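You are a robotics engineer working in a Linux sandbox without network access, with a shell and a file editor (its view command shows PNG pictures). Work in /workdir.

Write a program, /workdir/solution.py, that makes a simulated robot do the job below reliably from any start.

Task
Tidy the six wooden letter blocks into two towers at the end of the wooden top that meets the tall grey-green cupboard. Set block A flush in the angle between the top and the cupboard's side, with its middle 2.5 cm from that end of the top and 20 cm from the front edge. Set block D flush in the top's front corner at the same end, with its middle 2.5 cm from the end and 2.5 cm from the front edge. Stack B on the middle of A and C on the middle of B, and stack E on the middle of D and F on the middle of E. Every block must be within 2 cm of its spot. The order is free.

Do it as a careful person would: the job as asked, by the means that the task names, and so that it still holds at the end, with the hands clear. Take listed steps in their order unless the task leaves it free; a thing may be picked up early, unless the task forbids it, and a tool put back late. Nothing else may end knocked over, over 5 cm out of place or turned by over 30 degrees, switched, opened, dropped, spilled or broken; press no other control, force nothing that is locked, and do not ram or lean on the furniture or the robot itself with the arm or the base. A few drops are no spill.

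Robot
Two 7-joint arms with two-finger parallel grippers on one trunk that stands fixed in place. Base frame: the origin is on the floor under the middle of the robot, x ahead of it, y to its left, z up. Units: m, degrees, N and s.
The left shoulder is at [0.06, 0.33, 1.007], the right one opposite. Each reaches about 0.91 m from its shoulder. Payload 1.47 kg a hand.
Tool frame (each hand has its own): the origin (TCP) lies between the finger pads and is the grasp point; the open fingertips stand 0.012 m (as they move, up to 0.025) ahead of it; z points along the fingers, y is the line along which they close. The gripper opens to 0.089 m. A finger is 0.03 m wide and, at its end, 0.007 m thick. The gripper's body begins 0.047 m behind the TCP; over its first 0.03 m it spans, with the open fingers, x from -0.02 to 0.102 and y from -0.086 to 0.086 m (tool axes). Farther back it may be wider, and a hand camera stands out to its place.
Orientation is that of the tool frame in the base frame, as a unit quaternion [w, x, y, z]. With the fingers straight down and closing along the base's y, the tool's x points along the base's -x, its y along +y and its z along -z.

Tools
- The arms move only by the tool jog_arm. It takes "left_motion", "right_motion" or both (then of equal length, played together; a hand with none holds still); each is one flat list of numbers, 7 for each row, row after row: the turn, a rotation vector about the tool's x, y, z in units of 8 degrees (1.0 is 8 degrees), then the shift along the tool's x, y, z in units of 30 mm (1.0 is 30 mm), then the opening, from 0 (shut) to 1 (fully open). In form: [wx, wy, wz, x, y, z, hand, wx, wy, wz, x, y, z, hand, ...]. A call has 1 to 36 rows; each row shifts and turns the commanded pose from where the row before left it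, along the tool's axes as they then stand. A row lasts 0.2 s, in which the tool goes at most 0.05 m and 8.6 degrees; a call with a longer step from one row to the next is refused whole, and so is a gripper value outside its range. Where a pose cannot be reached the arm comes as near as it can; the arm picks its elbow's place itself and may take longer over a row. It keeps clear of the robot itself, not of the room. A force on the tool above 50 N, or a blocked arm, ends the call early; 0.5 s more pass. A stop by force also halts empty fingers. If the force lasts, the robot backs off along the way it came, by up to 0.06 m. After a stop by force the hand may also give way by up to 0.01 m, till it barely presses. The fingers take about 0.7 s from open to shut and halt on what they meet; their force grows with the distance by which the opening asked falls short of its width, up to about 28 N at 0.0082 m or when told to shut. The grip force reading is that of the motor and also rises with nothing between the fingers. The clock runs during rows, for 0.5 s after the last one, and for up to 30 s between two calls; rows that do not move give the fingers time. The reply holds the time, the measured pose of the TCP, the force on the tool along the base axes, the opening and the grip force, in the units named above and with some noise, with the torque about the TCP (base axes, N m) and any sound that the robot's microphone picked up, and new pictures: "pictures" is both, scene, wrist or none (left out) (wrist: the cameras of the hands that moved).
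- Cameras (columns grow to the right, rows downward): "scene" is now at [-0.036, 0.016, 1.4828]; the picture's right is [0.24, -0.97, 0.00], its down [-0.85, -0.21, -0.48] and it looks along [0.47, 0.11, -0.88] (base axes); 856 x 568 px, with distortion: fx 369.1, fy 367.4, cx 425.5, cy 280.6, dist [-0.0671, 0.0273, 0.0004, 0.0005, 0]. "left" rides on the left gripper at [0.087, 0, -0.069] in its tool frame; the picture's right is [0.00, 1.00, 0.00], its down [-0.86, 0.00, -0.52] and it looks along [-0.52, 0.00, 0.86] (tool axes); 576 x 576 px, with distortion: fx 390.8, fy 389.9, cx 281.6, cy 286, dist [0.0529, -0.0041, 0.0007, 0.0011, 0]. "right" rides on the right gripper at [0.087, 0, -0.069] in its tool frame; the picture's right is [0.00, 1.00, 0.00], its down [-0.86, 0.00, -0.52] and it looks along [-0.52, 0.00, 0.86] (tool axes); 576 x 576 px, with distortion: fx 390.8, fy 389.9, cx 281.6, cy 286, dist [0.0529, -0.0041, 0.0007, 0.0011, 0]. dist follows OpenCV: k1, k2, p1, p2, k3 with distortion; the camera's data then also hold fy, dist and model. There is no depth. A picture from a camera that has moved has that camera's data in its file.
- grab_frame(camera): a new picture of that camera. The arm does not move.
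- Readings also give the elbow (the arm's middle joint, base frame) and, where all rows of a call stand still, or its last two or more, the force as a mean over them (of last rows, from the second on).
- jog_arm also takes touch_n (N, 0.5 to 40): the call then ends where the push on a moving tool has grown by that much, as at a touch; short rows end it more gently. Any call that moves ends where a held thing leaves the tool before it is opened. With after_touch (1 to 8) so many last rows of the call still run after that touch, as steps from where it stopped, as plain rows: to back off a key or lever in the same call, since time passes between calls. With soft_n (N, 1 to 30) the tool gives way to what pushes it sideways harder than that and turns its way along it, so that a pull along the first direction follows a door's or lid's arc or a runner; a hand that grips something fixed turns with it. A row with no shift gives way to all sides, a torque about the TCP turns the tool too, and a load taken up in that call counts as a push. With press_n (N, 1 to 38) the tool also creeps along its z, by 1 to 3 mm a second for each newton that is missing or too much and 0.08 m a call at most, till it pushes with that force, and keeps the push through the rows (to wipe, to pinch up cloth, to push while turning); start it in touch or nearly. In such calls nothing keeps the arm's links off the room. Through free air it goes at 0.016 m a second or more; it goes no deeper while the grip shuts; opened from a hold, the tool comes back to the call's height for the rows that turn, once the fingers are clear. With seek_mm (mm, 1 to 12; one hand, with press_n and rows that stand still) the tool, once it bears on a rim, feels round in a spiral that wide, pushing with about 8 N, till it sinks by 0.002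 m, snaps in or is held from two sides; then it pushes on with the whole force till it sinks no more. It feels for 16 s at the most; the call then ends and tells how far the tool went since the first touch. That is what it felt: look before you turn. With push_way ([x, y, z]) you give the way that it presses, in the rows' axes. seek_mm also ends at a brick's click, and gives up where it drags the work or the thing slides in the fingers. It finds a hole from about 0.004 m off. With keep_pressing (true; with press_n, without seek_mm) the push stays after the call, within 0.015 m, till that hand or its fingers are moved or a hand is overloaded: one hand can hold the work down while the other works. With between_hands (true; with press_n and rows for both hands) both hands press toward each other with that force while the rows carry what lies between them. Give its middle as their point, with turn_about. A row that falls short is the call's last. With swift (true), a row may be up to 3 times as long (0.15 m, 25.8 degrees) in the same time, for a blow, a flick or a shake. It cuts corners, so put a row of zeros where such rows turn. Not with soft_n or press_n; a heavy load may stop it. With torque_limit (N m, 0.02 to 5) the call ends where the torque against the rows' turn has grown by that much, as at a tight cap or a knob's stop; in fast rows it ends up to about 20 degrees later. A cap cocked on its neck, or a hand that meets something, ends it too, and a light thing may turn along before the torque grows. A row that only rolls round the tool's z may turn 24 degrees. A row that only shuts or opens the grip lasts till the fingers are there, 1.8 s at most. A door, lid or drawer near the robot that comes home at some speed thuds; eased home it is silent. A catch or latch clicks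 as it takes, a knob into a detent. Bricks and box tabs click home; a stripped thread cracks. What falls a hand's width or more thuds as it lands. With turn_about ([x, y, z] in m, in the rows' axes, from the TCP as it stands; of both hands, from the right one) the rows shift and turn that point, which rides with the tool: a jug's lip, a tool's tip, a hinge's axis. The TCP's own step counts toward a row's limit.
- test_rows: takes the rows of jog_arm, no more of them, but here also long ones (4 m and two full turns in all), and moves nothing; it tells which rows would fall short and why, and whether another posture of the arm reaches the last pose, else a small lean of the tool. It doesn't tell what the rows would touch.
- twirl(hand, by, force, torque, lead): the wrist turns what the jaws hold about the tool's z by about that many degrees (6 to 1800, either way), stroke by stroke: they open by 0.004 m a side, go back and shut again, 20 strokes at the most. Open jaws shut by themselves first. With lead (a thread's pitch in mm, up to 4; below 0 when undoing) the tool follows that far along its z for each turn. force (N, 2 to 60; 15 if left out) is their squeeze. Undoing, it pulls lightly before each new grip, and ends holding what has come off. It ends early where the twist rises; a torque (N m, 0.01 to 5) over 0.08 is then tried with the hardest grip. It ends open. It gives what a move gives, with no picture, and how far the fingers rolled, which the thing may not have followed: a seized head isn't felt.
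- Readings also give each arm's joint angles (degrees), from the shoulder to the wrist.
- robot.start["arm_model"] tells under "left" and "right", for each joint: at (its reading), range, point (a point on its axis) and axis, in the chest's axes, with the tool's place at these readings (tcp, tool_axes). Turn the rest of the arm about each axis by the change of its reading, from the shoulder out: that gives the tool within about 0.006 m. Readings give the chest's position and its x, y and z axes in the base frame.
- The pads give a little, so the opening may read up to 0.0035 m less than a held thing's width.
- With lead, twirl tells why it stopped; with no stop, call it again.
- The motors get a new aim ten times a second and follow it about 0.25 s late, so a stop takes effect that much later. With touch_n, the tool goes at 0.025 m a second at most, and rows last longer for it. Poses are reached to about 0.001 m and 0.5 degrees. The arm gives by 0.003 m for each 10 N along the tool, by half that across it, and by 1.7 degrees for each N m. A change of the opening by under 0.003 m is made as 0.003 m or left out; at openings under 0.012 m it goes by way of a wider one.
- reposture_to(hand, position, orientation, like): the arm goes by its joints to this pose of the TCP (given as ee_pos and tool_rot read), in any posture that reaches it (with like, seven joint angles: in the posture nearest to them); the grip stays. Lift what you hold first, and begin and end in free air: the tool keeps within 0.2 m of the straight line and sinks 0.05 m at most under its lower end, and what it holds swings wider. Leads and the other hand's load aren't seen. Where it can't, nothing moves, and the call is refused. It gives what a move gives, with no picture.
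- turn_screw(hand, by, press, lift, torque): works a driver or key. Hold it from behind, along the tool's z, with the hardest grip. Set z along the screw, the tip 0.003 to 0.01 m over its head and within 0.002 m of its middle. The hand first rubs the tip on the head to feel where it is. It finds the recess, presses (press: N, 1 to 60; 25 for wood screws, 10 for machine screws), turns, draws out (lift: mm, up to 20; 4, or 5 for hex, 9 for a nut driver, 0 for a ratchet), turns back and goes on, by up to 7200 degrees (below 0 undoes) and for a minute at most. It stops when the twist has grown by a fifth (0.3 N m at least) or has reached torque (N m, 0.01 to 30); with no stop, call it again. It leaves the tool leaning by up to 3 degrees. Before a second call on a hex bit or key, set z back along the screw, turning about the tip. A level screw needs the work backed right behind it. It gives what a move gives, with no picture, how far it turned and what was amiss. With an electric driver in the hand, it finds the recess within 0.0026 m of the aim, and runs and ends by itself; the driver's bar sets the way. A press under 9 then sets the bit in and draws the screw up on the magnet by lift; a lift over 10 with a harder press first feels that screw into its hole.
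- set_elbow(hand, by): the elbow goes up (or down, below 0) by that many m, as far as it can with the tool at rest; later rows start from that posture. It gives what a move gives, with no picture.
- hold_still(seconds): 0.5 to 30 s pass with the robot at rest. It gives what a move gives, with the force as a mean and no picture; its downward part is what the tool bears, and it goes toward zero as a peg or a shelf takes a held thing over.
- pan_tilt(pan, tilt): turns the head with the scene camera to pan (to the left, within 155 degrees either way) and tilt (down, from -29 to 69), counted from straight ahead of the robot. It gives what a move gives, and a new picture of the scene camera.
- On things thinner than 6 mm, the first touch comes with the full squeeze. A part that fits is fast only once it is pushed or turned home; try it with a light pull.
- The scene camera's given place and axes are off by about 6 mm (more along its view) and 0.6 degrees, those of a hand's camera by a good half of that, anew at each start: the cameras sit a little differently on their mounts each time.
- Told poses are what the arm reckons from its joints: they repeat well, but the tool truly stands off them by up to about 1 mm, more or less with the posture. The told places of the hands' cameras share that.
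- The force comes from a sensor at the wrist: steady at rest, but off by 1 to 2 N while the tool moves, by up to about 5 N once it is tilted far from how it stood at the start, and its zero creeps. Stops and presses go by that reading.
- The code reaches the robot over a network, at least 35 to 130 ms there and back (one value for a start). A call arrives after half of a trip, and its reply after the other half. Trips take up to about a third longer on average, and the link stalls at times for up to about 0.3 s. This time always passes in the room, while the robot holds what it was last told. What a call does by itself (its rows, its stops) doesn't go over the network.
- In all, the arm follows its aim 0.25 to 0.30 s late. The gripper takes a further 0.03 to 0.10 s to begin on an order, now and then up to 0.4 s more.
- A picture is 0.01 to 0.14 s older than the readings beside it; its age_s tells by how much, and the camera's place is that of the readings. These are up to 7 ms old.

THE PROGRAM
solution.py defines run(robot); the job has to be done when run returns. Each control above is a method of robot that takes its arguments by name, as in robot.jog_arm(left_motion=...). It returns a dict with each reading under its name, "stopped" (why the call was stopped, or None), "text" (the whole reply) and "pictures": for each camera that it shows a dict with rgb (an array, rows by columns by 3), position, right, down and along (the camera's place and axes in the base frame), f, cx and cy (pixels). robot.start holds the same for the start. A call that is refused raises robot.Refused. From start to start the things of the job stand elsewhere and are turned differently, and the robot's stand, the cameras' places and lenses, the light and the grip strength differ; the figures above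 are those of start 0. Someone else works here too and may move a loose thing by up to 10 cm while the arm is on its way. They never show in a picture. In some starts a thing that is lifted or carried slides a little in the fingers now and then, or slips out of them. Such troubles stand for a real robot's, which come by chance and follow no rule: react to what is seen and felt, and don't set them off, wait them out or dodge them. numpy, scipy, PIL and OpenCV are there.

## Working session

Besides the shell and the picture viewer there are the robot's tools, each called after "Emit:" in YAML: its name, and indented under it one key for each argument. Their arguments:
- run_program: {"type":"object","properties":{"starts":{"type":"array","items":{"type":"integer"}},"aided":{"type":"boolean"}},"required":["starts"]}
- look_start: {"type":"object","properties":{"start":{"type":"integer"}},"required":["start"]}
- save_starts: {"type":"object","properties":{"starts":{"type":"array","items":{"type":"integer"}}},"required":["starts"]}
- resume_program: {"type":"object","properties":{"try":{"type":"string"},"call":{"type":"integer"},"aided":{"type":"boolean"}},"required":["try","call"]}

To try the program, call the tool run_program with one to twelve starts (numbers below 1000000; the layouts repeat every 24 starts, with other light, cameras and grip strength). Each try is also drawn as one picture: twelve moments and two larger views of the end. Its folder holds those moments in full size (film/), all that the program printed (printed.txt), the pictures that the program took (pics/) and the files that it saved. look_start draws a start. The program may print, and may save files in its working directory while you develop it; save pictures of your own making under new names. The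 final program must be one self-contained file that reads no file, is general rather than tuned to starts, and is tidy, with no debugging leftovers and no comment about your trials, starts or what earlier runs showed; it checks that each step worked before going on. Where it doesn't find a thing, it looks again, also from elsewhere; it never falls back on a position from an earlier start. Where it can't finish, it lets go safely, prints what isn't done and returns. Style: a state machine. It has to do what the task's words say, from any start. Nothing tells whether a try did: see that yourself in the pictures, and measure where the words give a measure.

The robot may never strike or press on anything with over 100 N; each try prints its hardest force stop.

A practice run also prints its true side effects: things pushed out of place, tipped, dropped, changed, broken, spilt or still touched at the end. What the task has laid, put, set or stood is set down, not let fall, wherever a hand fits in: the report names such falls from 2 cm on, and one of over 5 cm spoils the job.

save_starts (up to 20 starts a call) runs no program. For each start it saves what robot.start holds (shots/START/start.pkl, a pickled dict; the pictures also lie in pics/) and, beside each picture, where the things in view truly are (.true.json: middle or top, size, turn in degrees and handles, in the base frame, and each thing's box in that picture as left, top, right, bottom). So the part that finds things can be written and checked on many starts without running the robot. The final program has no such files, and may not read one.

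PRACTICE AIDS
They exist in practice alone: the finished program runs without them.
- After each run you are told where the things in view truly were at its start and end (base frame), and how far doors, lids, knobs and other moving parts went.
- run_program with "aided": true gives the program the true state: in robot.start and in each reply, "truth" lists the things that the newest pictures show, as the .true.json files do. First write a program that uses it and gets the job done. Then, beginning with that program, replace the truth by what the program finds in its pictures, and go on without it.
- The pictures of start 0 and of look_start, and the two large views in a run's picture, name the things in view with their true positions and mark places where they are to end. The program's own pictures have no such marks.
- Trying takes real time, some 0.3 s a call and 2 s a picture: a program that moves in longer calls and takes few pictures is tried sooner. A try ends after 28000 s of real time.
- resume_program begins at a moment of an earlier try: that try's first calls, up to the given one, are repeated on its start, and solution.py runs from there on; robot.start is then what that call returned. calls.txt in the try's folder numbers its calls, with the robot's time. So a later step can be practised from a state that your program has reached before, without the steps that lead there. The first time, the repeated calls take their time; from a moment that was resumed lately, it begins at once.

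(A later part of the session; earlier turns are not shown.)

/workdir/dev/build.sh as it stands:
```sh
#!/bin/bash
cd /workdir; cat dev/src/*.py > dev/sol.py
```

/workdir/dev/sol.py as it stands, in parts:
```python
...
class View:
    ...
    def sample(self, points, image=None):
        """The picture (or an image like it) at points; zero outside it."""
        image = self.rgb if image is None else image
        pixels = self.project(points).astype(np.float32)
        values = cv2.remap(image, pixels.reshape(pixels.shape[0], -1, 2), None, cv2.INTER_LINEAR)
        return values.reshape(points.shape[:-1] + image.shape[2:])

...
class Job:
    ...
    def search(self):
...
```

View /workdir/dev/m1.png

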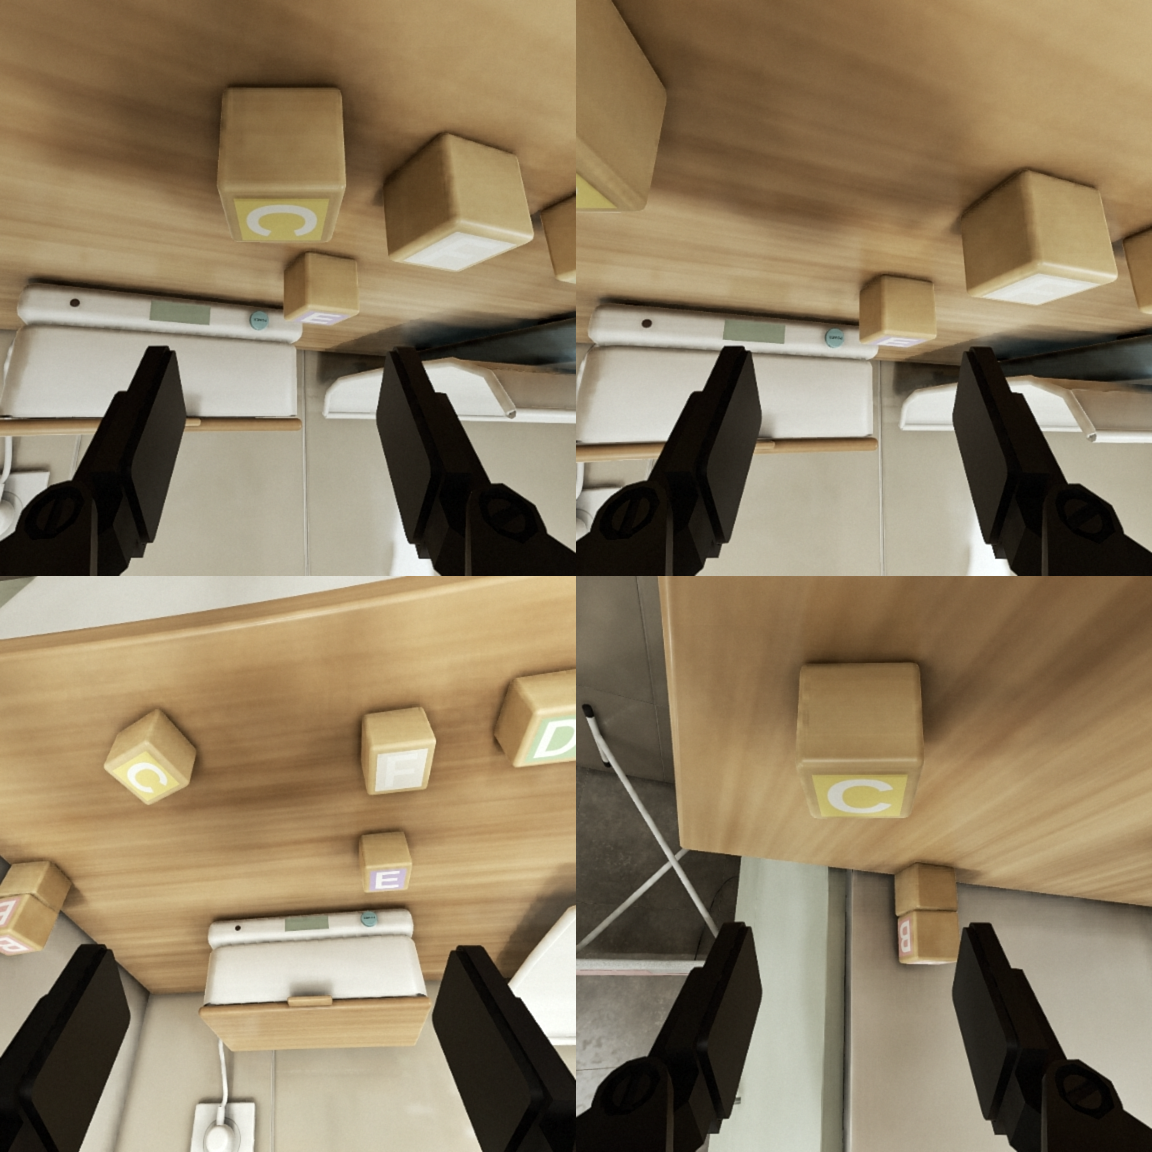

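```bash
cd /workdir; bash dev/build.sh; cp dev/sol.py solution.py; cp dev/sol.py dev/final_v2.py; python3 -m py_compile solution.py; python3 dev/lint.py; awk 'length>107' solution.py | wc -l; grep -nE "open\(|pickle|imwrite|truth|LOG" solution.py
python3 - <<'EOF'
import glob,re,random
used={int(re.search(r'start(\d+)',p).group(1)) for p in glob.glob('/workdir/runs/*start*')}|{int(p.split('/')[-1]) for p in glob.glob('/workdir/shots/*') if p.split('/')[-1].isdigit()}
random.seed(2029)
out=[]
for l in random.sample(range(24),24):
    while True:
        n=random.randrange(1000,41000)*24+l
        if n not in used: break
    out.append(n)
print(out[:12],[n%24 for n in out[:12]]); print(out[12:],[n%24 for n in out[12:]])
EOF
```

```text
unused ['_', '__init__', 'approach', 'check', 'choose', 'dropped', 'find_corner', 'find_top', 'finish', 'inspect', 'put_away', 'reconsider', 'review', 'search', 'set_down', 'survey']
undefined ['refusal']
['            print(f"Block {move.letter} slipped out of the fingers.")', '            print(f"Not done: block {letter}, because {reason}.")', '                print(f"Not done: block {letter} is on its spot, but {twist / DEG:.0f} degrees off flush.")', '            print("Both towers stand.")']
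0
[314207, 330471, 75574, 924869, 399068, 54781, 928696, 184673, 642772, 471069, 422851, 893315] [23, 15, 22, 5, 20, 13, 16, 17, 4, 21, 19, 11]
[913352, 483990, 976999, 138322, 139041, 187790, 389281, 369746, 501528, 690876, 800139, 613746] [8, 6, 7, 10, 9, 14, 1, 2, 0, 12, 3, 18]
```

Emit:
run_program:
  starts: [314207,330471,75574,924869,399068,54781,928696,184673,642772,471069,422851,893315]

```text
start 314207: the program ran to its end; ended at 828 s after 251 calls; force stops 0; side effects: none; picture: runs/039_start314207/film.png
truly, at the start (base frame, m): letter block middle [0.7, 0.219, 0.87], turned 90.0 degrees; letter block middle [0.692, 0.034, 0.87], turned 92.0 degrees; letter block middle [0.574, 0.017, 0.87], turned 146.0 degrees; letter block middle [0.58, 0.219, 0.87], turned 90.0 degrees; letter block middle [0.715, 0.109, 0.87], turned 58.0 degrees; letter block middle [0.59, 0.129, 0.87], turned 90.0 degrees; used nappy middle [0.61, 0.35, 0.877]; fresh nappy middle [0.6, 0.53, 0.861]
truly, at the end (base frame, m): letter block middle [0.707, -0.198, 0.87], turned 4.0 degrees; letter block middle [0.707, -0.199, 0.91], turned 8.0 degrees; letter block middle [0.707, -0.198, 0.95], turned 106.0 degrees; letter block middle [0.531, -0.197, 0.87], turned 90.0 degrees; letter block middle [0.53, -0.197, 0.91], turned 0.0 degrees; letter block middle [0.531, -0.198, 0.95], turned 90.0 degrees; linen cupboard door middle [0.638, -0.484, 1.07], turned to 0.0 degrees (shut 0.0, open 100.0); fresh nappy middle [0.6, 0.53, 0.861]; used nappy middle [0.61, 0.35, 0.877]; bath thermometer power button middle [0.59, 0.695, 0.875], slid to -0.0 (shut 0.0, open 0.002)
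truly, parts that move: bath thermometer power button slides from 0 (shut) to 2 (open) mm: -0 at the start, -0 to -0 on the way, -0 at the end; linen cupboard door turns from 0 (shut) to 100 (open) degrees: 0 at the start, 0 to 0 on the way, 0 at the end; wipes warmer power button slides from 0 (shut) to 2 (open) mm: -0 at the start, -0 to -0 on the way, -0 at the end; wipes warmer lid turns from 0 (shut) to 105 (open) degrees: -0 at the start, -0 to -0 on the way, -0 at the end; baby scale tare button slides from 0 (shut) to 2 (open) mm: -0 at the start, -0 to -0 on the way, -0 at the end; cleaning cupboard door turns from 0 (shut) to 100 (open) degrees: 0 at the start, 0 to 0 on the way, 0 at the end
Block F slipped out of the fingers.
Block F slipped out of the fingers.
Block F slipped out of the fingers.
Both towers stand.

start 330471: the program ran to its end; ended at 256 s after 111 calls; force stops 0; side effects: none; picture: runs/039_start330471/film.png
truly, at the start (base frame, m): letter block middle [0.569, 0.24, 0.87], turned -89.0 degrees; letter block middle [0.55, 0.056, 0.87], turned 90.0 degrees; letter block middle [0.43, 0.056, 0.87], turned 90.0 degrees; letter block middle [0.43, 0.236, 0.87], turned 90.0 degrees; letter block middle [0.552, 0.135, 0.87], turned 159.0 degrees; letter block middle [0.448, 0.137, 0.87], turned -94.0 degrees; used nappy middle [0.46, 0.35, 0.877]; baby scale tare button middle [0.544, 0.48, 0.877], slid to -0.0 (shut 0.0, open 0.002); fresh nappy middle [0.45, 0.53, 0.861]; linen cupboard door middle [0.488, -0.484, 1.07], turned to 0.0 degrees (shut 0.0, open 100.0); wipes warmer power button middle [0.661, 0.13, 0.87], slid to -0.0 (shut 0.0, open 0.002); wipes warmer lid middle [0.739, 0.06, 0.959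], turned to -0.0 degrees (shut 0.0, open 105.0)
truly, at the end (base frame, m): letter block middle [0.557, -0.196, 0.87], turned 90.0 degrees; letter block middle [0.558, -0.196, 0.91], turned 90.0 degrees; letter block middle [0.559, -0.196, 0.95], turned 90.0 degrees; letter block middle [0.382, -0.197, 0.87], turned 0.0 degrees; letter block middle [0.383, -0.198, 0.91], turned 90.0 degrees; letter block middle [0.383, -0.197, 0.95], turned -90.0 degrees; linen cupboard door middle [0.488, -0.484, 1.07], turned to 0.0 degrees (shut 0.0, open 100.0); fresh nappy middle [0.45, 0.53, 0.861]; used nappy middle [0.46, 0.35, 0.877]; baby scale tare button middle [0.544, 0.48, 0.877], slid to -0.0 (shut 0.0, open 0.002); bath thermometer middle [0.44, 0.736, 0.862], turned 90.0 degrees; folded bath towel middle [0.674, -0.382, 1.032], turned -90.0 degrees; folded bath towel middle [0.677, -0.379, 0.97], turned -89.0 degrees; folded bath towel middle [0.677, -0.383, 0.908], turned -91.0 degrees
truly, parts that move: baby scale tare button slides from 0 (shut) to 2 (open) mm: -0 at the start, -0 to -0 on the way, -0 at the end; linen cupboard door turns from 0 (shut) to 100 (open) degrees: 0 at the start, 0 to 0 on the way, 0 at the end; wipes warmer power button slides from 0 (shut) to 2 (open) mm: -0 at the start, -0 to -0 on the way, -0 at the end; wipes warmer lid turns from 0 (shut) to 105 (open) degrees: -0 at the start, -0 to -0 on the way, -0 at the end; bath thermometer power button slides from 0 (shut) to 2 (open) mm: -0 at the start, -0 to -0 on the way, -0 at the end; cleaning cupboard door turns from 0 (shut) to 100 (open) degrees: 0 at the start, 0 to 0 on the way, 0 at the end; top care drawer slides from 0 (shut) to 376 (open) mm: 0 at the start, 0 to 0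 on the way, 0 at the end
Both towers stand.

start 75574: the program ran to its end; ended at 266 s after 111 calls; force stops 0; side effects: none; picture: runs/039_start75574/film.png
truly, at the start (base frame, m): letter block middle [0.6, 0.208, 0.87], turned 90.0 degrees; letter block middle [0.593, 0.01, 0.87], turned -134.0 degrees; letter block middle [0.495, 0.007, 0.87], turned -127.0 degrees; letter block middle [0.48, 0.208, 0.87], turned 90.0 degrees; letter block middle [0.615, 0.099, 0.87], turned 91.0 degrees; letter block middle [0.473, 0.105, 0.87], turned 49.0 degrees; bath thermometer power button middle [0.49, 0.695, 0.875], slid to -0.0 (shut 0.0, open 0.002); bath thermometer middle [0.49, 0.736, 0.862], turned 90.0 degrees; fresh nappy middle [0.5, 0.53, 0.861]; baby scale tare button middle [0.594, 0.48, 0.877], slid to -0.0 (shut 0.0, open 0.002); linen cupboard door middle [0.538, -0.484, 1.07], turned to 0.0 degrees (shut 0.0, open 100.0); used nappy middle [0.51, 0.35, 0.877]
truly, at the end (base frame, m): letter block middle [0.605, -0.198, 0.87], turned -90.0 degrees; letter block middle [0.605, -0.197, 0.91], turned -180.0 degrees; letter block middle [0.606, -0.197, 0.95], turned -90.0 degrees; letter block middle [0.43, -0.198, 0.87], turned 90.0 degrees; letter block middle [0.431, -0.198, 0.91], turned 90.0 degrees; letter block middle [0.432, -0.198, 0.95], turned 0.0 degrees; linen cupboard door middle [0.538, -0.484, 1.07], turned to 0.0 degrees (shut 0.0, open 100.0); fresh nappy middle [0.5, 0.53, 0.861]; used nappy middle [0.51, 0.35, 0.877]; baby scale tare button middle [0.594, 0.48, 0.877], slid to -0.0 (shut 0.0, open 0.002); bath thermometer middle [0.49, 0.736, 0.862], turned 90.0 degrees
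truly, parts that move: bath thermometer power button slides from 0 (shut) to 2 (open) mm: -0 at the start, -0 to -0 on the way, -0 at the end; baby scale tare button slides from 0 (shut) to 2 (open) mm: -0 at the start, -0 to -0 on the way, -0 at the end; linen cupboard door turns from 0 (shut) to 100 (open) degrees: 0 at the start, 0 to 0 on the way, 0 at the end; wipes warmer power button slides from 0 (shut) to 2 (open) mm: -0 at the start, -0 to -0 on the way, -0 at the end; wipes warmer lid turns from 0 (shut) to 105 (open) degrees: -0 at the start, -0 to -0 on the way, -0 at the end; cleaning cupboard door turns from 0 (shut) to 100 (open) degrees: 0 at the start, 0 to 0 on the way, 0 at the end
Both towers stand.

start 924869: the program ran to its end; ended at 451 s after 179 calls; force stops 0; side effects: none; picture: runs/039_start924869/film.png
truly, at the start (base frame, m): letter block middle [0.612, 0.288, 0.87], turned -88.0 degrees; letter block middle [0.598, 0.124, 0.87], turned 105.0 degrees; letter block middle [0.477, 0.124, 0.87], turned 167.0 degrees; letter block middle [0.48, 0.29, 0.87], turned 90.0 degrees; letter block middle [0.61, 0.2, 0.87], turned 90.0 degrees; letter block middle [0.497, 0.218, 0.87], turned 172.0 degrees; used nappy middle [0.51, 0.4, 0.877]; baby scale tare button middle [0.594, 0.53, 0.877], slid to -0.0 (shut 0.0, open 0.002); fresh nappy middle [0.5, 0.58, 0.861]; wipes warmer power button middle [0.711, 0.18, 0.87], slid to -0.0 (shut 0.0, open 0.002)
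truly, at the end (base frame, m): letter block middle [0.607, -0.149, 0.87], turned 180.0 degrees; letter block middle [0.607, -0.148, 0.91], turned 90.0 degrees; letter block middle [0.607, -0.148, 0.95], turned -90.0 degrees; letter block middle [0.432, -0.149, 0.87], turned 0.0 degrees; letter block middle [0.432, -0.149, 0.91], turned 90.0 degrees; letter block middle [0.432, -0.15, 0.95], turned 180.0 degrees; linen cupboard door middle [0.538, -0.434, 1.07], turned to 0.0 degrees (shut 0.0, open 100.0); used nappy middle [0.51, 0.4, 0.877]; fresh nappy middle [0.5, 0.58, 0.861]; baby scale tare button middle [0.594, 0.53, 0.877], slid to -0.0 (shut 0.0, open 0.002)
truly, parts that move: baby scale tare button slides from 0 (shut) to 2 (open) mm: -0 at the start, -0 to -0 on the way, -0 at the end; wipes warmer power button slides from 0 (shut) to 2 (open) mm: -0 at the start, -0 to -0 on the way, -0 at the end; bath thermometer power button slides from 0 (shut) to 2 (open) mm: -0 at the start, -0 to -0 on the way, -0 at the end; linen cupboard door turns from 0 (shut) to 100 (open) degrees: 0 at the start, 0 to 0 on the way, 0 at the end; wipes warmer lid turns from 0 (shut) to 105 (open) degrees: -0 at the start, -0 to -0 on the way, -0 at the end; top care drawer slides from 0 (shut) to 376 (open) mm: 0 at the start, 0 to 0 on the way, 0 at the end; cleaning cupboard door turns from 0 (shut) to 100 (open) degrees: 0 at the start, 0 to 0 on the way, 0 at the end
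Block A slipped out of the fingers.
Both towers stand.

start 399068: the program ran to its end; ended at 310 s after 134 calls; force stops 0; side effects: none; picture: runs/039_start399068/film.png
truly, at the start (base frame, m): letter block middle [0.55, 0.224, 0.87], turned 90.0 degrees; letter block middle [0.552, 0.032, 0.87], turned 11.0 degrees; letter block middle [0.43, 0.044, 0.87], turned 90.0 degrees; letter block middle [0.43, 0.224, 0.87], turned 90.0 degrees; letter block middle [0.543, 0.136, 0.87], turned -126.0 degrees; letter block middle [0.43, 0.116, 0.87], turned -124.0 degrees; used nappy middle [0.46, 0.4, 0.877]; wipes warmer power button middle [0.661, 0.18, 0.87], slid to -0.0 (shut 0.0, open 0.002); linen cupboard door middle [0.488, -0.434, 1.07], turned to 0.0 degrees (shut 0.0, open 100.0); wipes warmer lid middle [0.739, 0.11, 0.959], turned to -0.0 degrees (shut 0.0, open 105.0); baby scale tare button middle [0.544, 0.53, 0.877], slid to -0.0 (shut 0.0, open 0.002); wipes warmer middle [0.738, 0.11, 0.901], turned -90.0 degrees; fresh nappy middle [0.45, 0.58, 0.861]
truly, at the end (base frame, m): letter block middle [0.556, -0.147, 0.87], turned 0.0 degrees; letter block middle [0.556, -0.148, 0.91], turned 0.0 degrees; letter block middle [0.557, -0.148, 0.95], turned 90.0 degrees; letter block middle [0.382, -0.152, 0.87], turned 90.0 degrees; letter block middle [0.381, -0.152, 0.91], turned -180.0 degrees; letter block middle [0.381, -0.153, 0.95], turned -180.0 degrees; linen cupboard door middle [0.488, -0.434, 1.07], turned to 0.0 degrees (shut 0.0, open 100.0); used nappy middle [0.46, 0.4, 0.877]; fresh nappy middle [0.45, 0.58, 0.861]; baby scale tare button middle [0.544, 0.53, 0.877], slid to -0.0 (shut 0.0, open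 0.002)
truly, parts that move: wipes warmer power button slides from 0 (shut) to 2 (open) mm: -0 at the start, -0 to -0 on the way, -0 at the end; linen cupboard door turns from 0 (shut) to 100 (open) degrees: 0 at the start, 0 to 0 on the way, 0 at the end; wipes warmer lid turns from 0 (shut) to 105 (open) degrees: -0 at the start, -0 to -0 on the way, -0 at the end; baby scale tare button slides from 0 (shut) to 2 (open) mm: -0 at the start, -0 to -0 on the way, -0 at the end; bath thermometer power button slides from 0 (shut) to 2 (open) mm: -0 at the start, -0 to -0 on the way, -0 at the end; cleaning cupboard door turns from 0 (shut) to 100 (open) degrees: 0 at the start, 0 to 0 on the way, 0 at the end
Block F slipped out of the fingers.
Both towers stand.

start 54781: the program ran to its end; ended at 316 s after 137 calls; force stops 0; side effects: none; picture: runs/039_start54781/film.png
truly, at the start (base frame, m): letter block middle [0.55, 0.26, 0.87], turned 90.0 degrees; letter block middle [0.567, 0.068, 0.87], turned 47.0 degrees; letter block middle [0.43, 0.08, 0.87], turned 90.0 degrees; letter block middle [0.43, 0.26, 0.87], turned 90.0 degrees; letter block middle [0.56, 0.17, 0.87], turned 90.0 degrees; letter block middle [0.45, 0.175, 0.87], turned 5.0 degrees; used nappy middle [0.46, 0.4, 0.877]; baby scale tare button middle [0.544, 0.53, 0.877], slid to -0.0 (shut 0.0, open 0.002); fresh nappy middle [0.45, 0.58, 0.861]; wipes warmer power button middle [0.661, 0.18, 0.87], slid to -0.0 (shut 0.0, open 0.002); linen cupboard door middle [0.488, -0.434, 1.07], turned to 0.0 degrees (shut 0.0, open 100.0); wipes warmer lid middle [0.739, 0.11, 0.959], turned to -0.0 degrees (shut 0.0, open 105.0); baby scale middle [0.704, 0.62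, 0.901], turned -90.0 degrees; bath thermometer power button middle [0.44, 0.745, 0.875], slid to -0.0 (shut 0.0, open 0.002); wipes warmer middle [0.737, 0.11, 0.901], turned -90.0 degrees
truly, at the end (base frame, m): letter block middle [0.555, -0.15, 0.87], turned -180.0 degrees; letter block middle [0.556, -0.15, 0.91], turned 0.0 degrees; letter block middle [0.556, -0.151, 0.95], turned 90.0 degrees; letter block middle [0.381, -0.149, 0.87], turned 90.0 degrees; letter block middle [0.381, -0.149, 0.91], turned 90.0 degrees; letter block middle [0.381, -0.148, 0.95], turned 0.0 degrees; linen cupboard door middle [0.488, -0.434, 1.07], turned to 0.0 degrees (shut 0.0, open 100.0); used nappy middle [0.46, 0.4, 0.877]; fresh nappy middle [0.45, 0.58, 0.861]; baby scale tare button middle [0.544, 0.53, 0.877], slid to -0.0 (shut 0.0, open 0.002); folded bath towel middle [0.674, -0.332, 1.032], turned -90.0 degrees; bath thermometer middle [0.44, 0.786, 0.862], turned 90.0 degrees; folded bath towel middle [0.677, -0.329, 0.97], turned -89.0 degrees; folded bath towel middle [0.677, -0.333, 0.908], turned -91.0 degrees
truly, parts that move: baby scale tare button slides from 0 (shut) to 2 (open) mm: -0 at the start, -0 to -0 on the way, -0 at the end; wipes warmer power button slides from 0 (shut) to 2 (open) mm: -0 at the start, -0 to -0 on the way, -0 at the end; linen cupboard door turns from 0 (shut) to 100 (open) degrees: 0 at the start, 0 to 0 on the way, 0 at the end; wipes warmer lid turns from 0 (shut) to 105 (open) degrees: -0 at the start, -0 to -0 on the way, -0 at the end; bath thermometer power button slides from 0 (shut) to 2 (open) mm: -0 at the start, -0 to -0 on the way, -0 at the end; cleaning cupboard door turns from 0 (shut) to 100 (open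) degrees: 0 at the start, 0 to 0 on the way, 0 at the end
Block D slipped out of the fingers.
Both towers stand.

start 928696: the program ran to its end; ended at 312 s after 126 calls; force stops 0; side effects: none; picture: runs/039_start928696/film.png
truly, at the start (base frame, m): letter block middle [0.55, 0.192, 0.87], turned 90.0 degrees; letter block middle [0.543, 0.025, 0.87], turned -71.0 degrees; letter block middle [0.43, 0.012, 0.87], turned 90.0 degrees; letter block middle [0.43, 0.192, 0.87], turned 90.0 degrees; letter block middle [0.56, 0.102, 0.87], turned 90.0 degrees; letter block middle [0.423, 0.119, 0.87], turned -42.0 degrees; used nappy middle [0.46, 0.35, 0.877]; wipes warmer lid middle [0.739, 0.06, 0.959], turned to -0.0 degrees (shut 0.0, open 105.0); wipes warmer power button middle [0.661, 0.13, 0.87], slid to -0.0 (shut 0.0, open 0.002); baby scale tare button middle [0.544, 0.48, 0.877], slid to -0.0 (shut 0.0, open 0.002); linen cupboard door middle [0.488, -0.484, 1.07], turned to 0.0 degrees (shut 0.0, open 100.0); fresh nappy middle [0.45, 0.53, 0.861]; wipes warmer middle [0.737, 0.06, 0.901], turned -90.0 degrees
truly, at the end (base frame, m): letter block middle [0.557, -0.197, 0.87], turned 0.0 degrees; letter block middle [0.557, -0.197, 0.91], turned 180.0 degrees; letter block middle [0.558, -0.197, 0.95], turned 180.0 degrees; letter block middle [0.382, -0.196, 0.87], turned 0.0 degrees; letter block middle [0.382, -0.196, 0.91], turned 90.0 degrees; letter block middle [0.382, -0.196, 0.95], turned -90.0 degrees; linen cupboard door middle [0.488, -0.484, 1.07], turned to 0.0 degrees (shut 0.0, open 100.0); fresh nappy middle [0.45, 0.53, 0.861]; used nappy middle [0.46, 0.35, 0.877]; baby scale tare button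 middle [0.544, 0.48, 0.877], slid to -0.0 (shut 0.0, open 0.002); bath thermometer middle [0.44, 0.736, 0.862], turned 90.0 degrees; folded bath towel middle [0.674, -0.382, 1.032], turned -90.0 degrees; folded bath towel middle [0.677, -0.379, 0.97], turned -89.0 degrees; folded bath towel middle [0.677, -0.383, 0.908], turned -91.0 degrees
truly, parts that move: wipes warmer lid turns from 0 (shut) to 105 (open) degrees: -0 at the start, -0 to -0 on the way, -0 at the end; wipes warmer power button slides from 0 (shut) to 2 (open) mm: -0 at the start, -0 to -0 on the way, -0 at the end; baby scale tare button slides from 0 (shut) to 2 (open) mm: -0 at the start, -0 to -0 on the way, -0 at the end; linen cupboard door turns from 0 (shut) to 100 (open) degrees: 0 at the start, 0 to 0 on the way, 0 at the end; bath thermometer power button slides from 0 (shut) to 2 (open) mm: -0 at the start, -0 to -0 on the way, -0 at the end; cleaning cupboard door turns from 0 (shut) to 100 (open) degrees: 0 at the start, 0 to 0 on the way, 0 at the end
Both towers stand.

start 184673: the program ran to its end; ended at 479 s after 151 calls; force stops 0; side effects: none; picture: runs/039_start184673/film.png
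truly, at the start (base frame, m): letter block middle [0.7, 0.23, 0.87], turned 90.0 degrees; letter block middle [0.713, 0.073, 0.87], turned 40.0 degrees; letter block middle [0.592, 0.063, 0.87], turned 22.0 degrees; letter block middle [0.58, 0.23, 0.87], turned 90.0 degrees; letter block middle [0.71, 0.14, 0.87], turned 90.0 degrees; letter block middle [0.59, 0.14, 0.87], turned 90.0 degrees; used nappy middle [0.61, 0.35, 0.877]; fresh nappy middle [0.6, 0.53, 0.861]; linen cupboard door middle [0.638, -0.484, 1.07], turned to 0.0 degrees (shut 0.0, open 100.0)
truly, at the end (base frame, m): letter block middle [0.707, -0.198, 0.87], turned 0.0 degrees; letter block middle [0.707, -0.198, 0.91], turned -82.0 degrees; letter block middle [0.708, -0.198, 0.95], turned -74.0 degrees; letter block middle [0.531, -0.198, 0.87], turned 90.0 degrees; letter block middle [0.532, -0.197, 0.91], turned 90.0 degrees; letter block middle [0.532, -0.197, 0.95], turned 90.0 degrees; linen cupboard door middle [0.638, -0.484, 1.07], turned to 0.0 degrees (shut 0.0, open 100.0); fresh nappy middle [0.6, 0.53, 0.861]; used nappy middle [0.61, 0.35, 0.877]; bath thermometer power button middle [0.59, 0.695, 0.875], slid to -0.0 (shut 0.0, open 0.002)
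truly, parts that move: linen cupboard door turns from 0 (shut) to 100 (open) degrees: 0 at the start, 0 to 0 on the way, 0 at the end; bath thermometer power button slides from 0 (shut) to 2 (open) mm: -0 at the start, -0 to -0 on the way, -0 at the end; wipes warmer power button slides from 0 (shut) to 2 (open) mm: -0 at the start, -0 to -0 on the way, -0 at the end; wipes warmer lid turns from 0 (shut) to 105 (open) degrees: -0 at the start, -0 to -0 on the way, -0 at the end; baby scale tare button slides from 0 (shut) to 2 (open) mm: -0 at the start, -0 to -0 on the way, -0 at the end; top care drawer slides from 0 (shut) to 376 (open) mm: 0 at the start, 0 to 0 on the way, 0 at the end; cleaning cupboard door turns from 0 (shut) to 100 (open) degrees: 0 at the start, 0 to 0 on the way, 0 at the end
Block D slipped out of the fingers.
Both towers stand.

start 642772: the program ran to its end; ended at 301 s after 128 calls; force stops 0; side effects: none; picture: runs/039_start642772/film.png
truly, at the start (base frame, m): letter block middle [0.562, 0.304, 0.87], turned 83.0 degrees; letter block middle [0.55, 0.115, 0.87], turned 90.0 degrees; letter block middle [0.43, 0.115, 0.87], turned 90.0 degrees; letter block middle [0.43, 0.295, 0.87], turned 90.0 degrees; letter block middle [0.567, 0.214, 0.87], turned 37.0 degrees; letter block middle [0.44, 0.205, 0.87], turned 90.0 degrees; used nappy middle [0.46, 0.4, 0.877]; wipes warmer lid middle [0.739, 0.11, 0.959], turned to -0.0 degrees (shut 0.0, open 105.0); wipes warmer power button middle [0.661, 0.18, 0.87], slid to -0.0 (shut 0.0, open 0.002); wipes warmer middle [0.738, 0.11, 0.901], turned -90.0 degrees; baby scale tare button middle [0.544, 0.53, 0.877], slid to -0.0 (shut 0.0, open 0.002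); linen cupboard door middle [0.488, -0.434, 1.07], turned to 0.0 degrees (shut 0.0, open 100.0); fresh nappy middle [0.45, 0.58, 0.861]; wipes warmer cord middle [0.857, -0.006, 0.898]
truly, at the end (base frame, m): letter block middle [0.556, -0.149, 0.87], turned 0.0 degrees; letter block middle [0.556, -0.151, 0.91], turned 90.0 degrees; letter block middle [0.556, -0.15, 0.95], turned -180.0 degrees; letter block middle [0.381, -0.151, 0.87], turned 0.0 degrees; letter block middle [0.381, -0.151, 0.91], turned 0.0 degrees; letter block middle [0.38, -0.151, 0.95], turned 90.0 degrees; linen cupboard door middle [0.488, -0.434, 1.07], turned to 0.0 degrees (shut 0.0, open 100.0); used nappy middle [0.46, 0.4, 0.877]; fresh nappy middle [0.45, 0.58, 0.861]; baby scale tare button middle [0.544, 0.53, 0.877], slid to -0.0 (shut 0.0, open 0.002)
truly, parts that move: wipes warmer lid turns from 0 (shut) to 105 (open) degrees: -0 at the start, -0 to -0 on the way, -0 at the end; wipes warmer power button slides from 0 (shut) to 2 (open) mm: -0 at the start, -0 to -0 on the way, -0 at the end; baby scale tare button slides from 0 (shut) to 2 (open) mm: -0 at the start, -0 to -0 on the way, -0 at the end; linen cupboard door turns from 0 (shut) to 100 (open) degrees: 0 at the start, 0 to 0 on the way, 0 at the end; bath thermometer power button slides from 0 (shut) to 2 (open) mm: -0 at the start, -0 to -0 on the way, -0 at the end; top care drawer slides from 0 (shut) to 376 (open) mm: 0 at the start, 0 to 0 on the way, 0 at the end; cleaning cupboard door turns from 0 (shut) to 100 (open) degrees: 0 at the start, 0 to 0 on the way, 0 at the end
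Block F slipped out of the fingers.
Both towers stand.

start 471069: the program ran to its end; ended at 279 s after 112 calls; force stops 0; side effects: none; picture: runs/039_start471069/film.png
truly, at the start (base frame, m): letter block middle [0.6, 0.335, 0.87], turned 90.0 degrees; letter block middle [0.6, 0.155, 0.87], turned 90.0 degrees; letter block middle [0.494, 0.138, 0.87], turned -12.0 degrees; letter block middle [0.48, 0.335, 0.87], turned 90.0 degrees; letter block middle [0.61, 0.245, 0.87], turned 90.0 degrees; letter block middle [0.476, 0.263, 0.87], turned -108.0 degrees; used nappy middle [0.51, 0.45, 0.877]; linen cupboard door middle [0.538, -0.384, 1.07], turned to 0.0 degrees (shut 0.0, open 100.0)
truly, at the end (base frame, m): letter block middle [0.605, -0.097, 0.87], turned -90.0 degrees; letter block middle [0.605, -0.096, 0.91], turned 90.0 degrees; letter block middle [0.604, -0.097, 0.95], turned 90.0 degrees; letter block middle [0.43, -0.097, 0.87], turned 0.0 degrees; letter block middle [0.43, -0.096, 0.91], turned 90.0 degrees; letter block middle [0.43, -0.097, 0.95], turned -180.0 degrees; linen cupboard door middle [0.538, -0.384, 1.07], turned to 0.0 degrees (shut 0.0, open 100.0); used nappy middle [0.51, 0.45, 0.877]; fresh nappy middle [0.5, 0.63, 0.861]; baby scale tare button middle [0.594, 0.58, 0.877], slid to -0.0 (shut 0.0, open 0.002)
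truly, parts that move: linen cupboard door turns from 0 (shut) to 100 (open) degrees: 0 at the start, 0 to 0 on the way, 0 at the end; baby scale tare button slides from 0 (shut) to 2 (open) mm: -0 at the start, -0 to -0 on the way, -0 at the end; bath thermometer power button slides from 0 (shut) to 2 (open) mm: -0 at the start, -0 to -0 on the way, -0 at the end; wipes warmer power button slides from 0 (shut) to 2 (open) mm: -0 at the start, -0 to -0 on the way, -0 at the end; wipes warmer lid turns from 0 (shut) to 105 (open) degrees: -0 at the start, -0 to -0 on the way, -0 at the end; cleaning cupboard door turns from 0 (shut) to 100 (open) degrees: 0 at the start, 0 to 0 on the way, 0 at the end
Both towers stand.

start 422851: the program ran to its end; ended at 408 s after 142 calls; force stops 0; side effects: none; picture: runs/039_start422851/film.png
truly, at the start (base frame, m): letter block middle [0.7, 0.173, 0.87], turned 90.0 degrees; letter block middle [0.688, -0.023, 0.87], turned 5.0 degrees; letter block middle [0.58, -0.007, 0.87], turned 90.0 degrees; letter block middle [0.58, 0.173, 0.87], turned 90.0 degrees; letter block middle [0.703, 0.082, 0.87], turned -131.0 degrees; letter block middle [0.59, 0.083, 0.87], turned 90.0 degrees; used nappy middle [0.61, 0.35, 0.877]; fresh nappy middle [0.6, 0.53, 0.861]; baby scale tare button middle [0.694, 0.48, 0.877], slid to -0.0 (shut 0.0, open 0.002)
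truly, at the end (base frame, m): letter block middle [0.706, -0.197, 0.87], turned 0.0 degrees; letter block middle [0.708, -0.197, 0.91], turned -82.0 degrees; letter block middle [0.709, -0.197, 0.95], turned 12.0 degrees; letter block middle [0.532, -0.198, 0.87], turned 90.0 degrees; letter block middle [0.531, -0.198, 0.91], turned -180.0 degrees; letter block middle [0.532, -0.197, 0.95], turned 90.0 degrees; linen cupboard door middle [0.638, -0.484, 1.07], turned to 0.0 degrees (shut 0.0, open 100.0); fresh nappy middle [0.6, 0.53, 0.861]; used nappy middle [0.61, 0.35, 0.877]; bath thermometer power button middle [0.59, 0.695, 0.875], slid to -0.0 (shut 0.0, open 0.002)
truly, parts that move: baby scale tare button slides from 0 (shut) to 2 (open) mm: -0 at the start, -0 to -0 on the way, -0 at the end; bath thermometer power button slides from 0 (shut) to 2 (open) mm: -0 at the start, -0 to -0 on the way, -0 at the end; linen cupboard door turns from 0 (shut) to 100 (open) degrees: 0 at the start, 0 to 0 on the way, 0 at the end; wipes warmer power button slides from 0 (shut) to 2 (open) mm: -0 at the start, -0 to -0 on the way, -0 at the end; wipes warmer lid turns from 0 (shut) to 105 (open) degrees: -0 at the start, -0 to -0 on the way, -0 at the end; cleaning cupboard door turns from 0 (shut) to 100 (open) degrees: 0 at the start, 0 to 0 on the way, 0 at the end
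Block F slipped out of the fingers.
Both towers stand.

start 893315: the program ran to its end; ended at 279 s after 114 calls; force stops 0; side effects: none; picture: runs/039_start893315/film.png
truly, at the start (base frame, m): letter block middle [0.6, 0.18, 0.87], turned 90.0 degrees; letter block middle [0.6, 0.0, 0.87], turned 90.0 degrees; letter block middle [0.48, 0.0, 0.87], turned 90.0 degrees; letter block middle [0.48, 0.18, 0.87], turned 90.0 degrees; letter block middle [0.59, 0.086, 0.87], turned 149.0 degrees; letter block middle [0.497, 0.077, 0.87], turned -114.0 degrees; used nappy middle [0.51, 0.35, 0.877]; linen cupboard door middle [0.538, -0.484, 1.07], turned to 0.0 degrees (shut 0.0, open 100.0)
truly, at the end (base frame, m): letter block middle [0.607, -0.198, 0.87], turned -90.0 degrees; letter block middle [0.607, -0.197, 0.91], turned 90.0 degrees; letter block middle [0.607, -0.197, 0.95], turned 90.0 degrees; letter block middle [0.433, -0.199, 0.87], turned 90.0 degrees; letter block middle [0.433, -0.199, 0.91], turned 90.0 degrees; letter block middle [0.432, -0.2, 0.95], turned -90.0 degrees; linen cupboard door middle [0.538, -0.484, 1.07], turned to 0.0 degrees (shut 0.0, open 100.0); fresh nappy middle [0.5, 0.53, 0.861]; used nappy middle [0.51, 0.35, 0.877]; baby scale tare button middle [0.594, 0.48, 0.877], slid to -0.0 (shut 0.0, open 0.002); bath thermometer middle [0.49, 0.736, 0.862], turned 90.0 degrees
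truly, parts that move: linen cupboard door turns from 0 (shut) to 100 (open) degrees: 0 at the start, 0 to 0 on the way, 0 at the end; baby scale tare button slides from 0 (shut) to 2 (open) mm: -0 at the start, -0 to -0 on the way, -0 at the end; bath thermometer power button slides from 0 (shut) to 2 (open) mm: -0 at the start, -0 to -0 on the way, -0 at the end; wipes warmer power button slides from 0 (shut) to 2 (open) mm: -0 at the start, -0 to -0 on the way, -0 at the end; wipes warmer lid turns from 0 (shut) to 105 (open) degrees: -0 at the start, -0 to -0 on the way, -0 at the end; cleaning cupboard door turns from 0 (shut) to 100 (open) degrees: 0 at the start, 0 to 0 on the way, 0 at the end
Both towers stand.
```

View /workdir/runs/039_start314207/film.png

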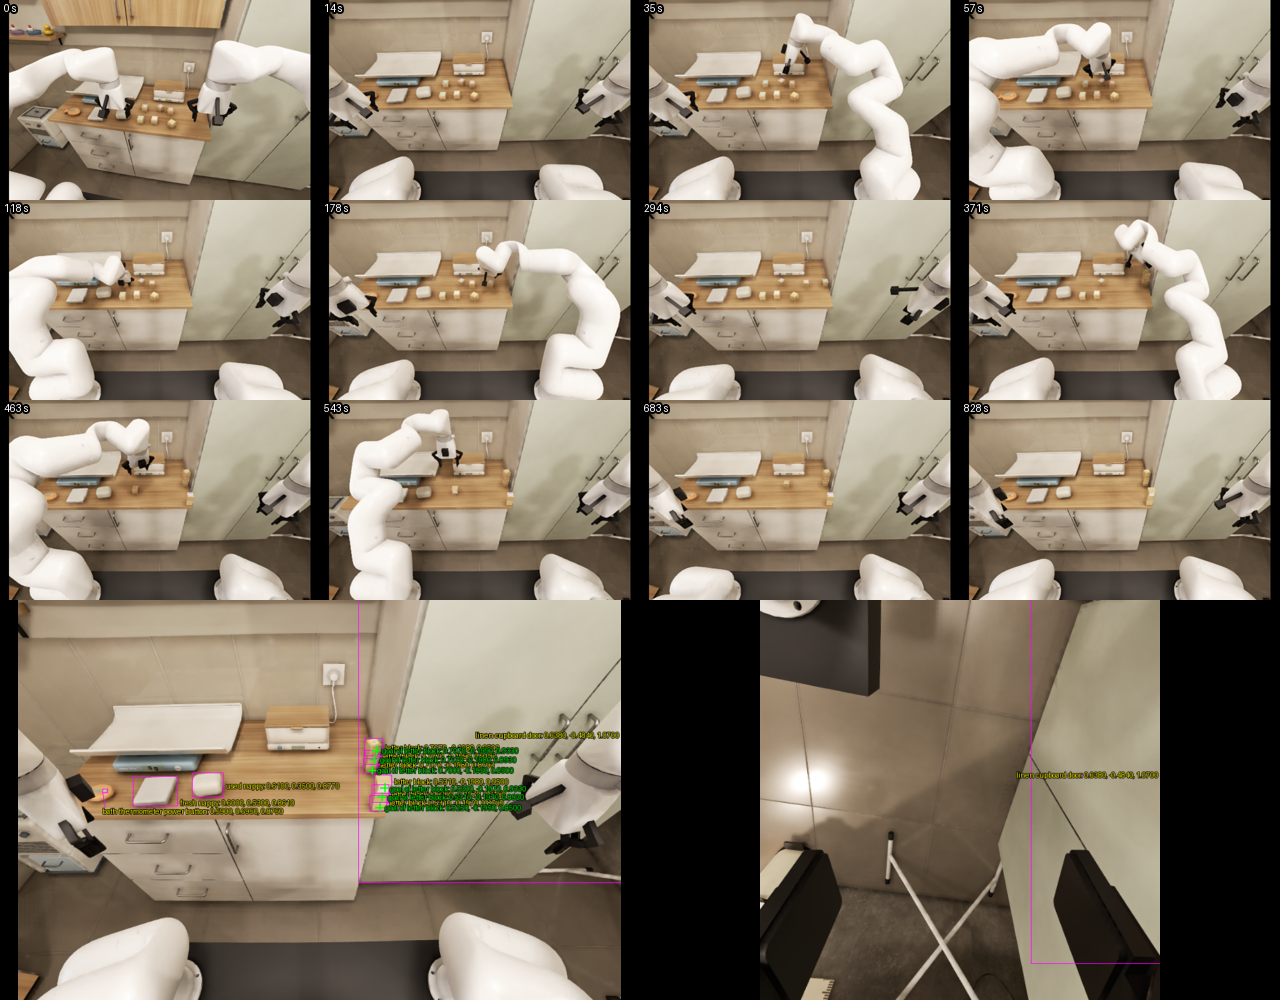

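```bash
cd /workdir; cmp solution.py dev/final_v2.py && echo same; grep -c slipped runs/039_*/printed.txt
```

```text
same
runs/039_start184673/printed.txt:1
runs/039_start314207/printed.txt:3
runs/039_start330471/printed.txt:0
runs/039_start399068/printed.txt:1
runs/039_start422851/printed.txt:1
runs/039_start471069/printed.txt:0
runs/039_start54781/printed.txt:1
runs/039_start642772/printed.txt:1
runs/039_start75574/printed.txt:0
runs/039_start893315/printed.txt:0
runs/039_start924869/printed.txt:1
runs/039_start928696/printed.txt:0
```

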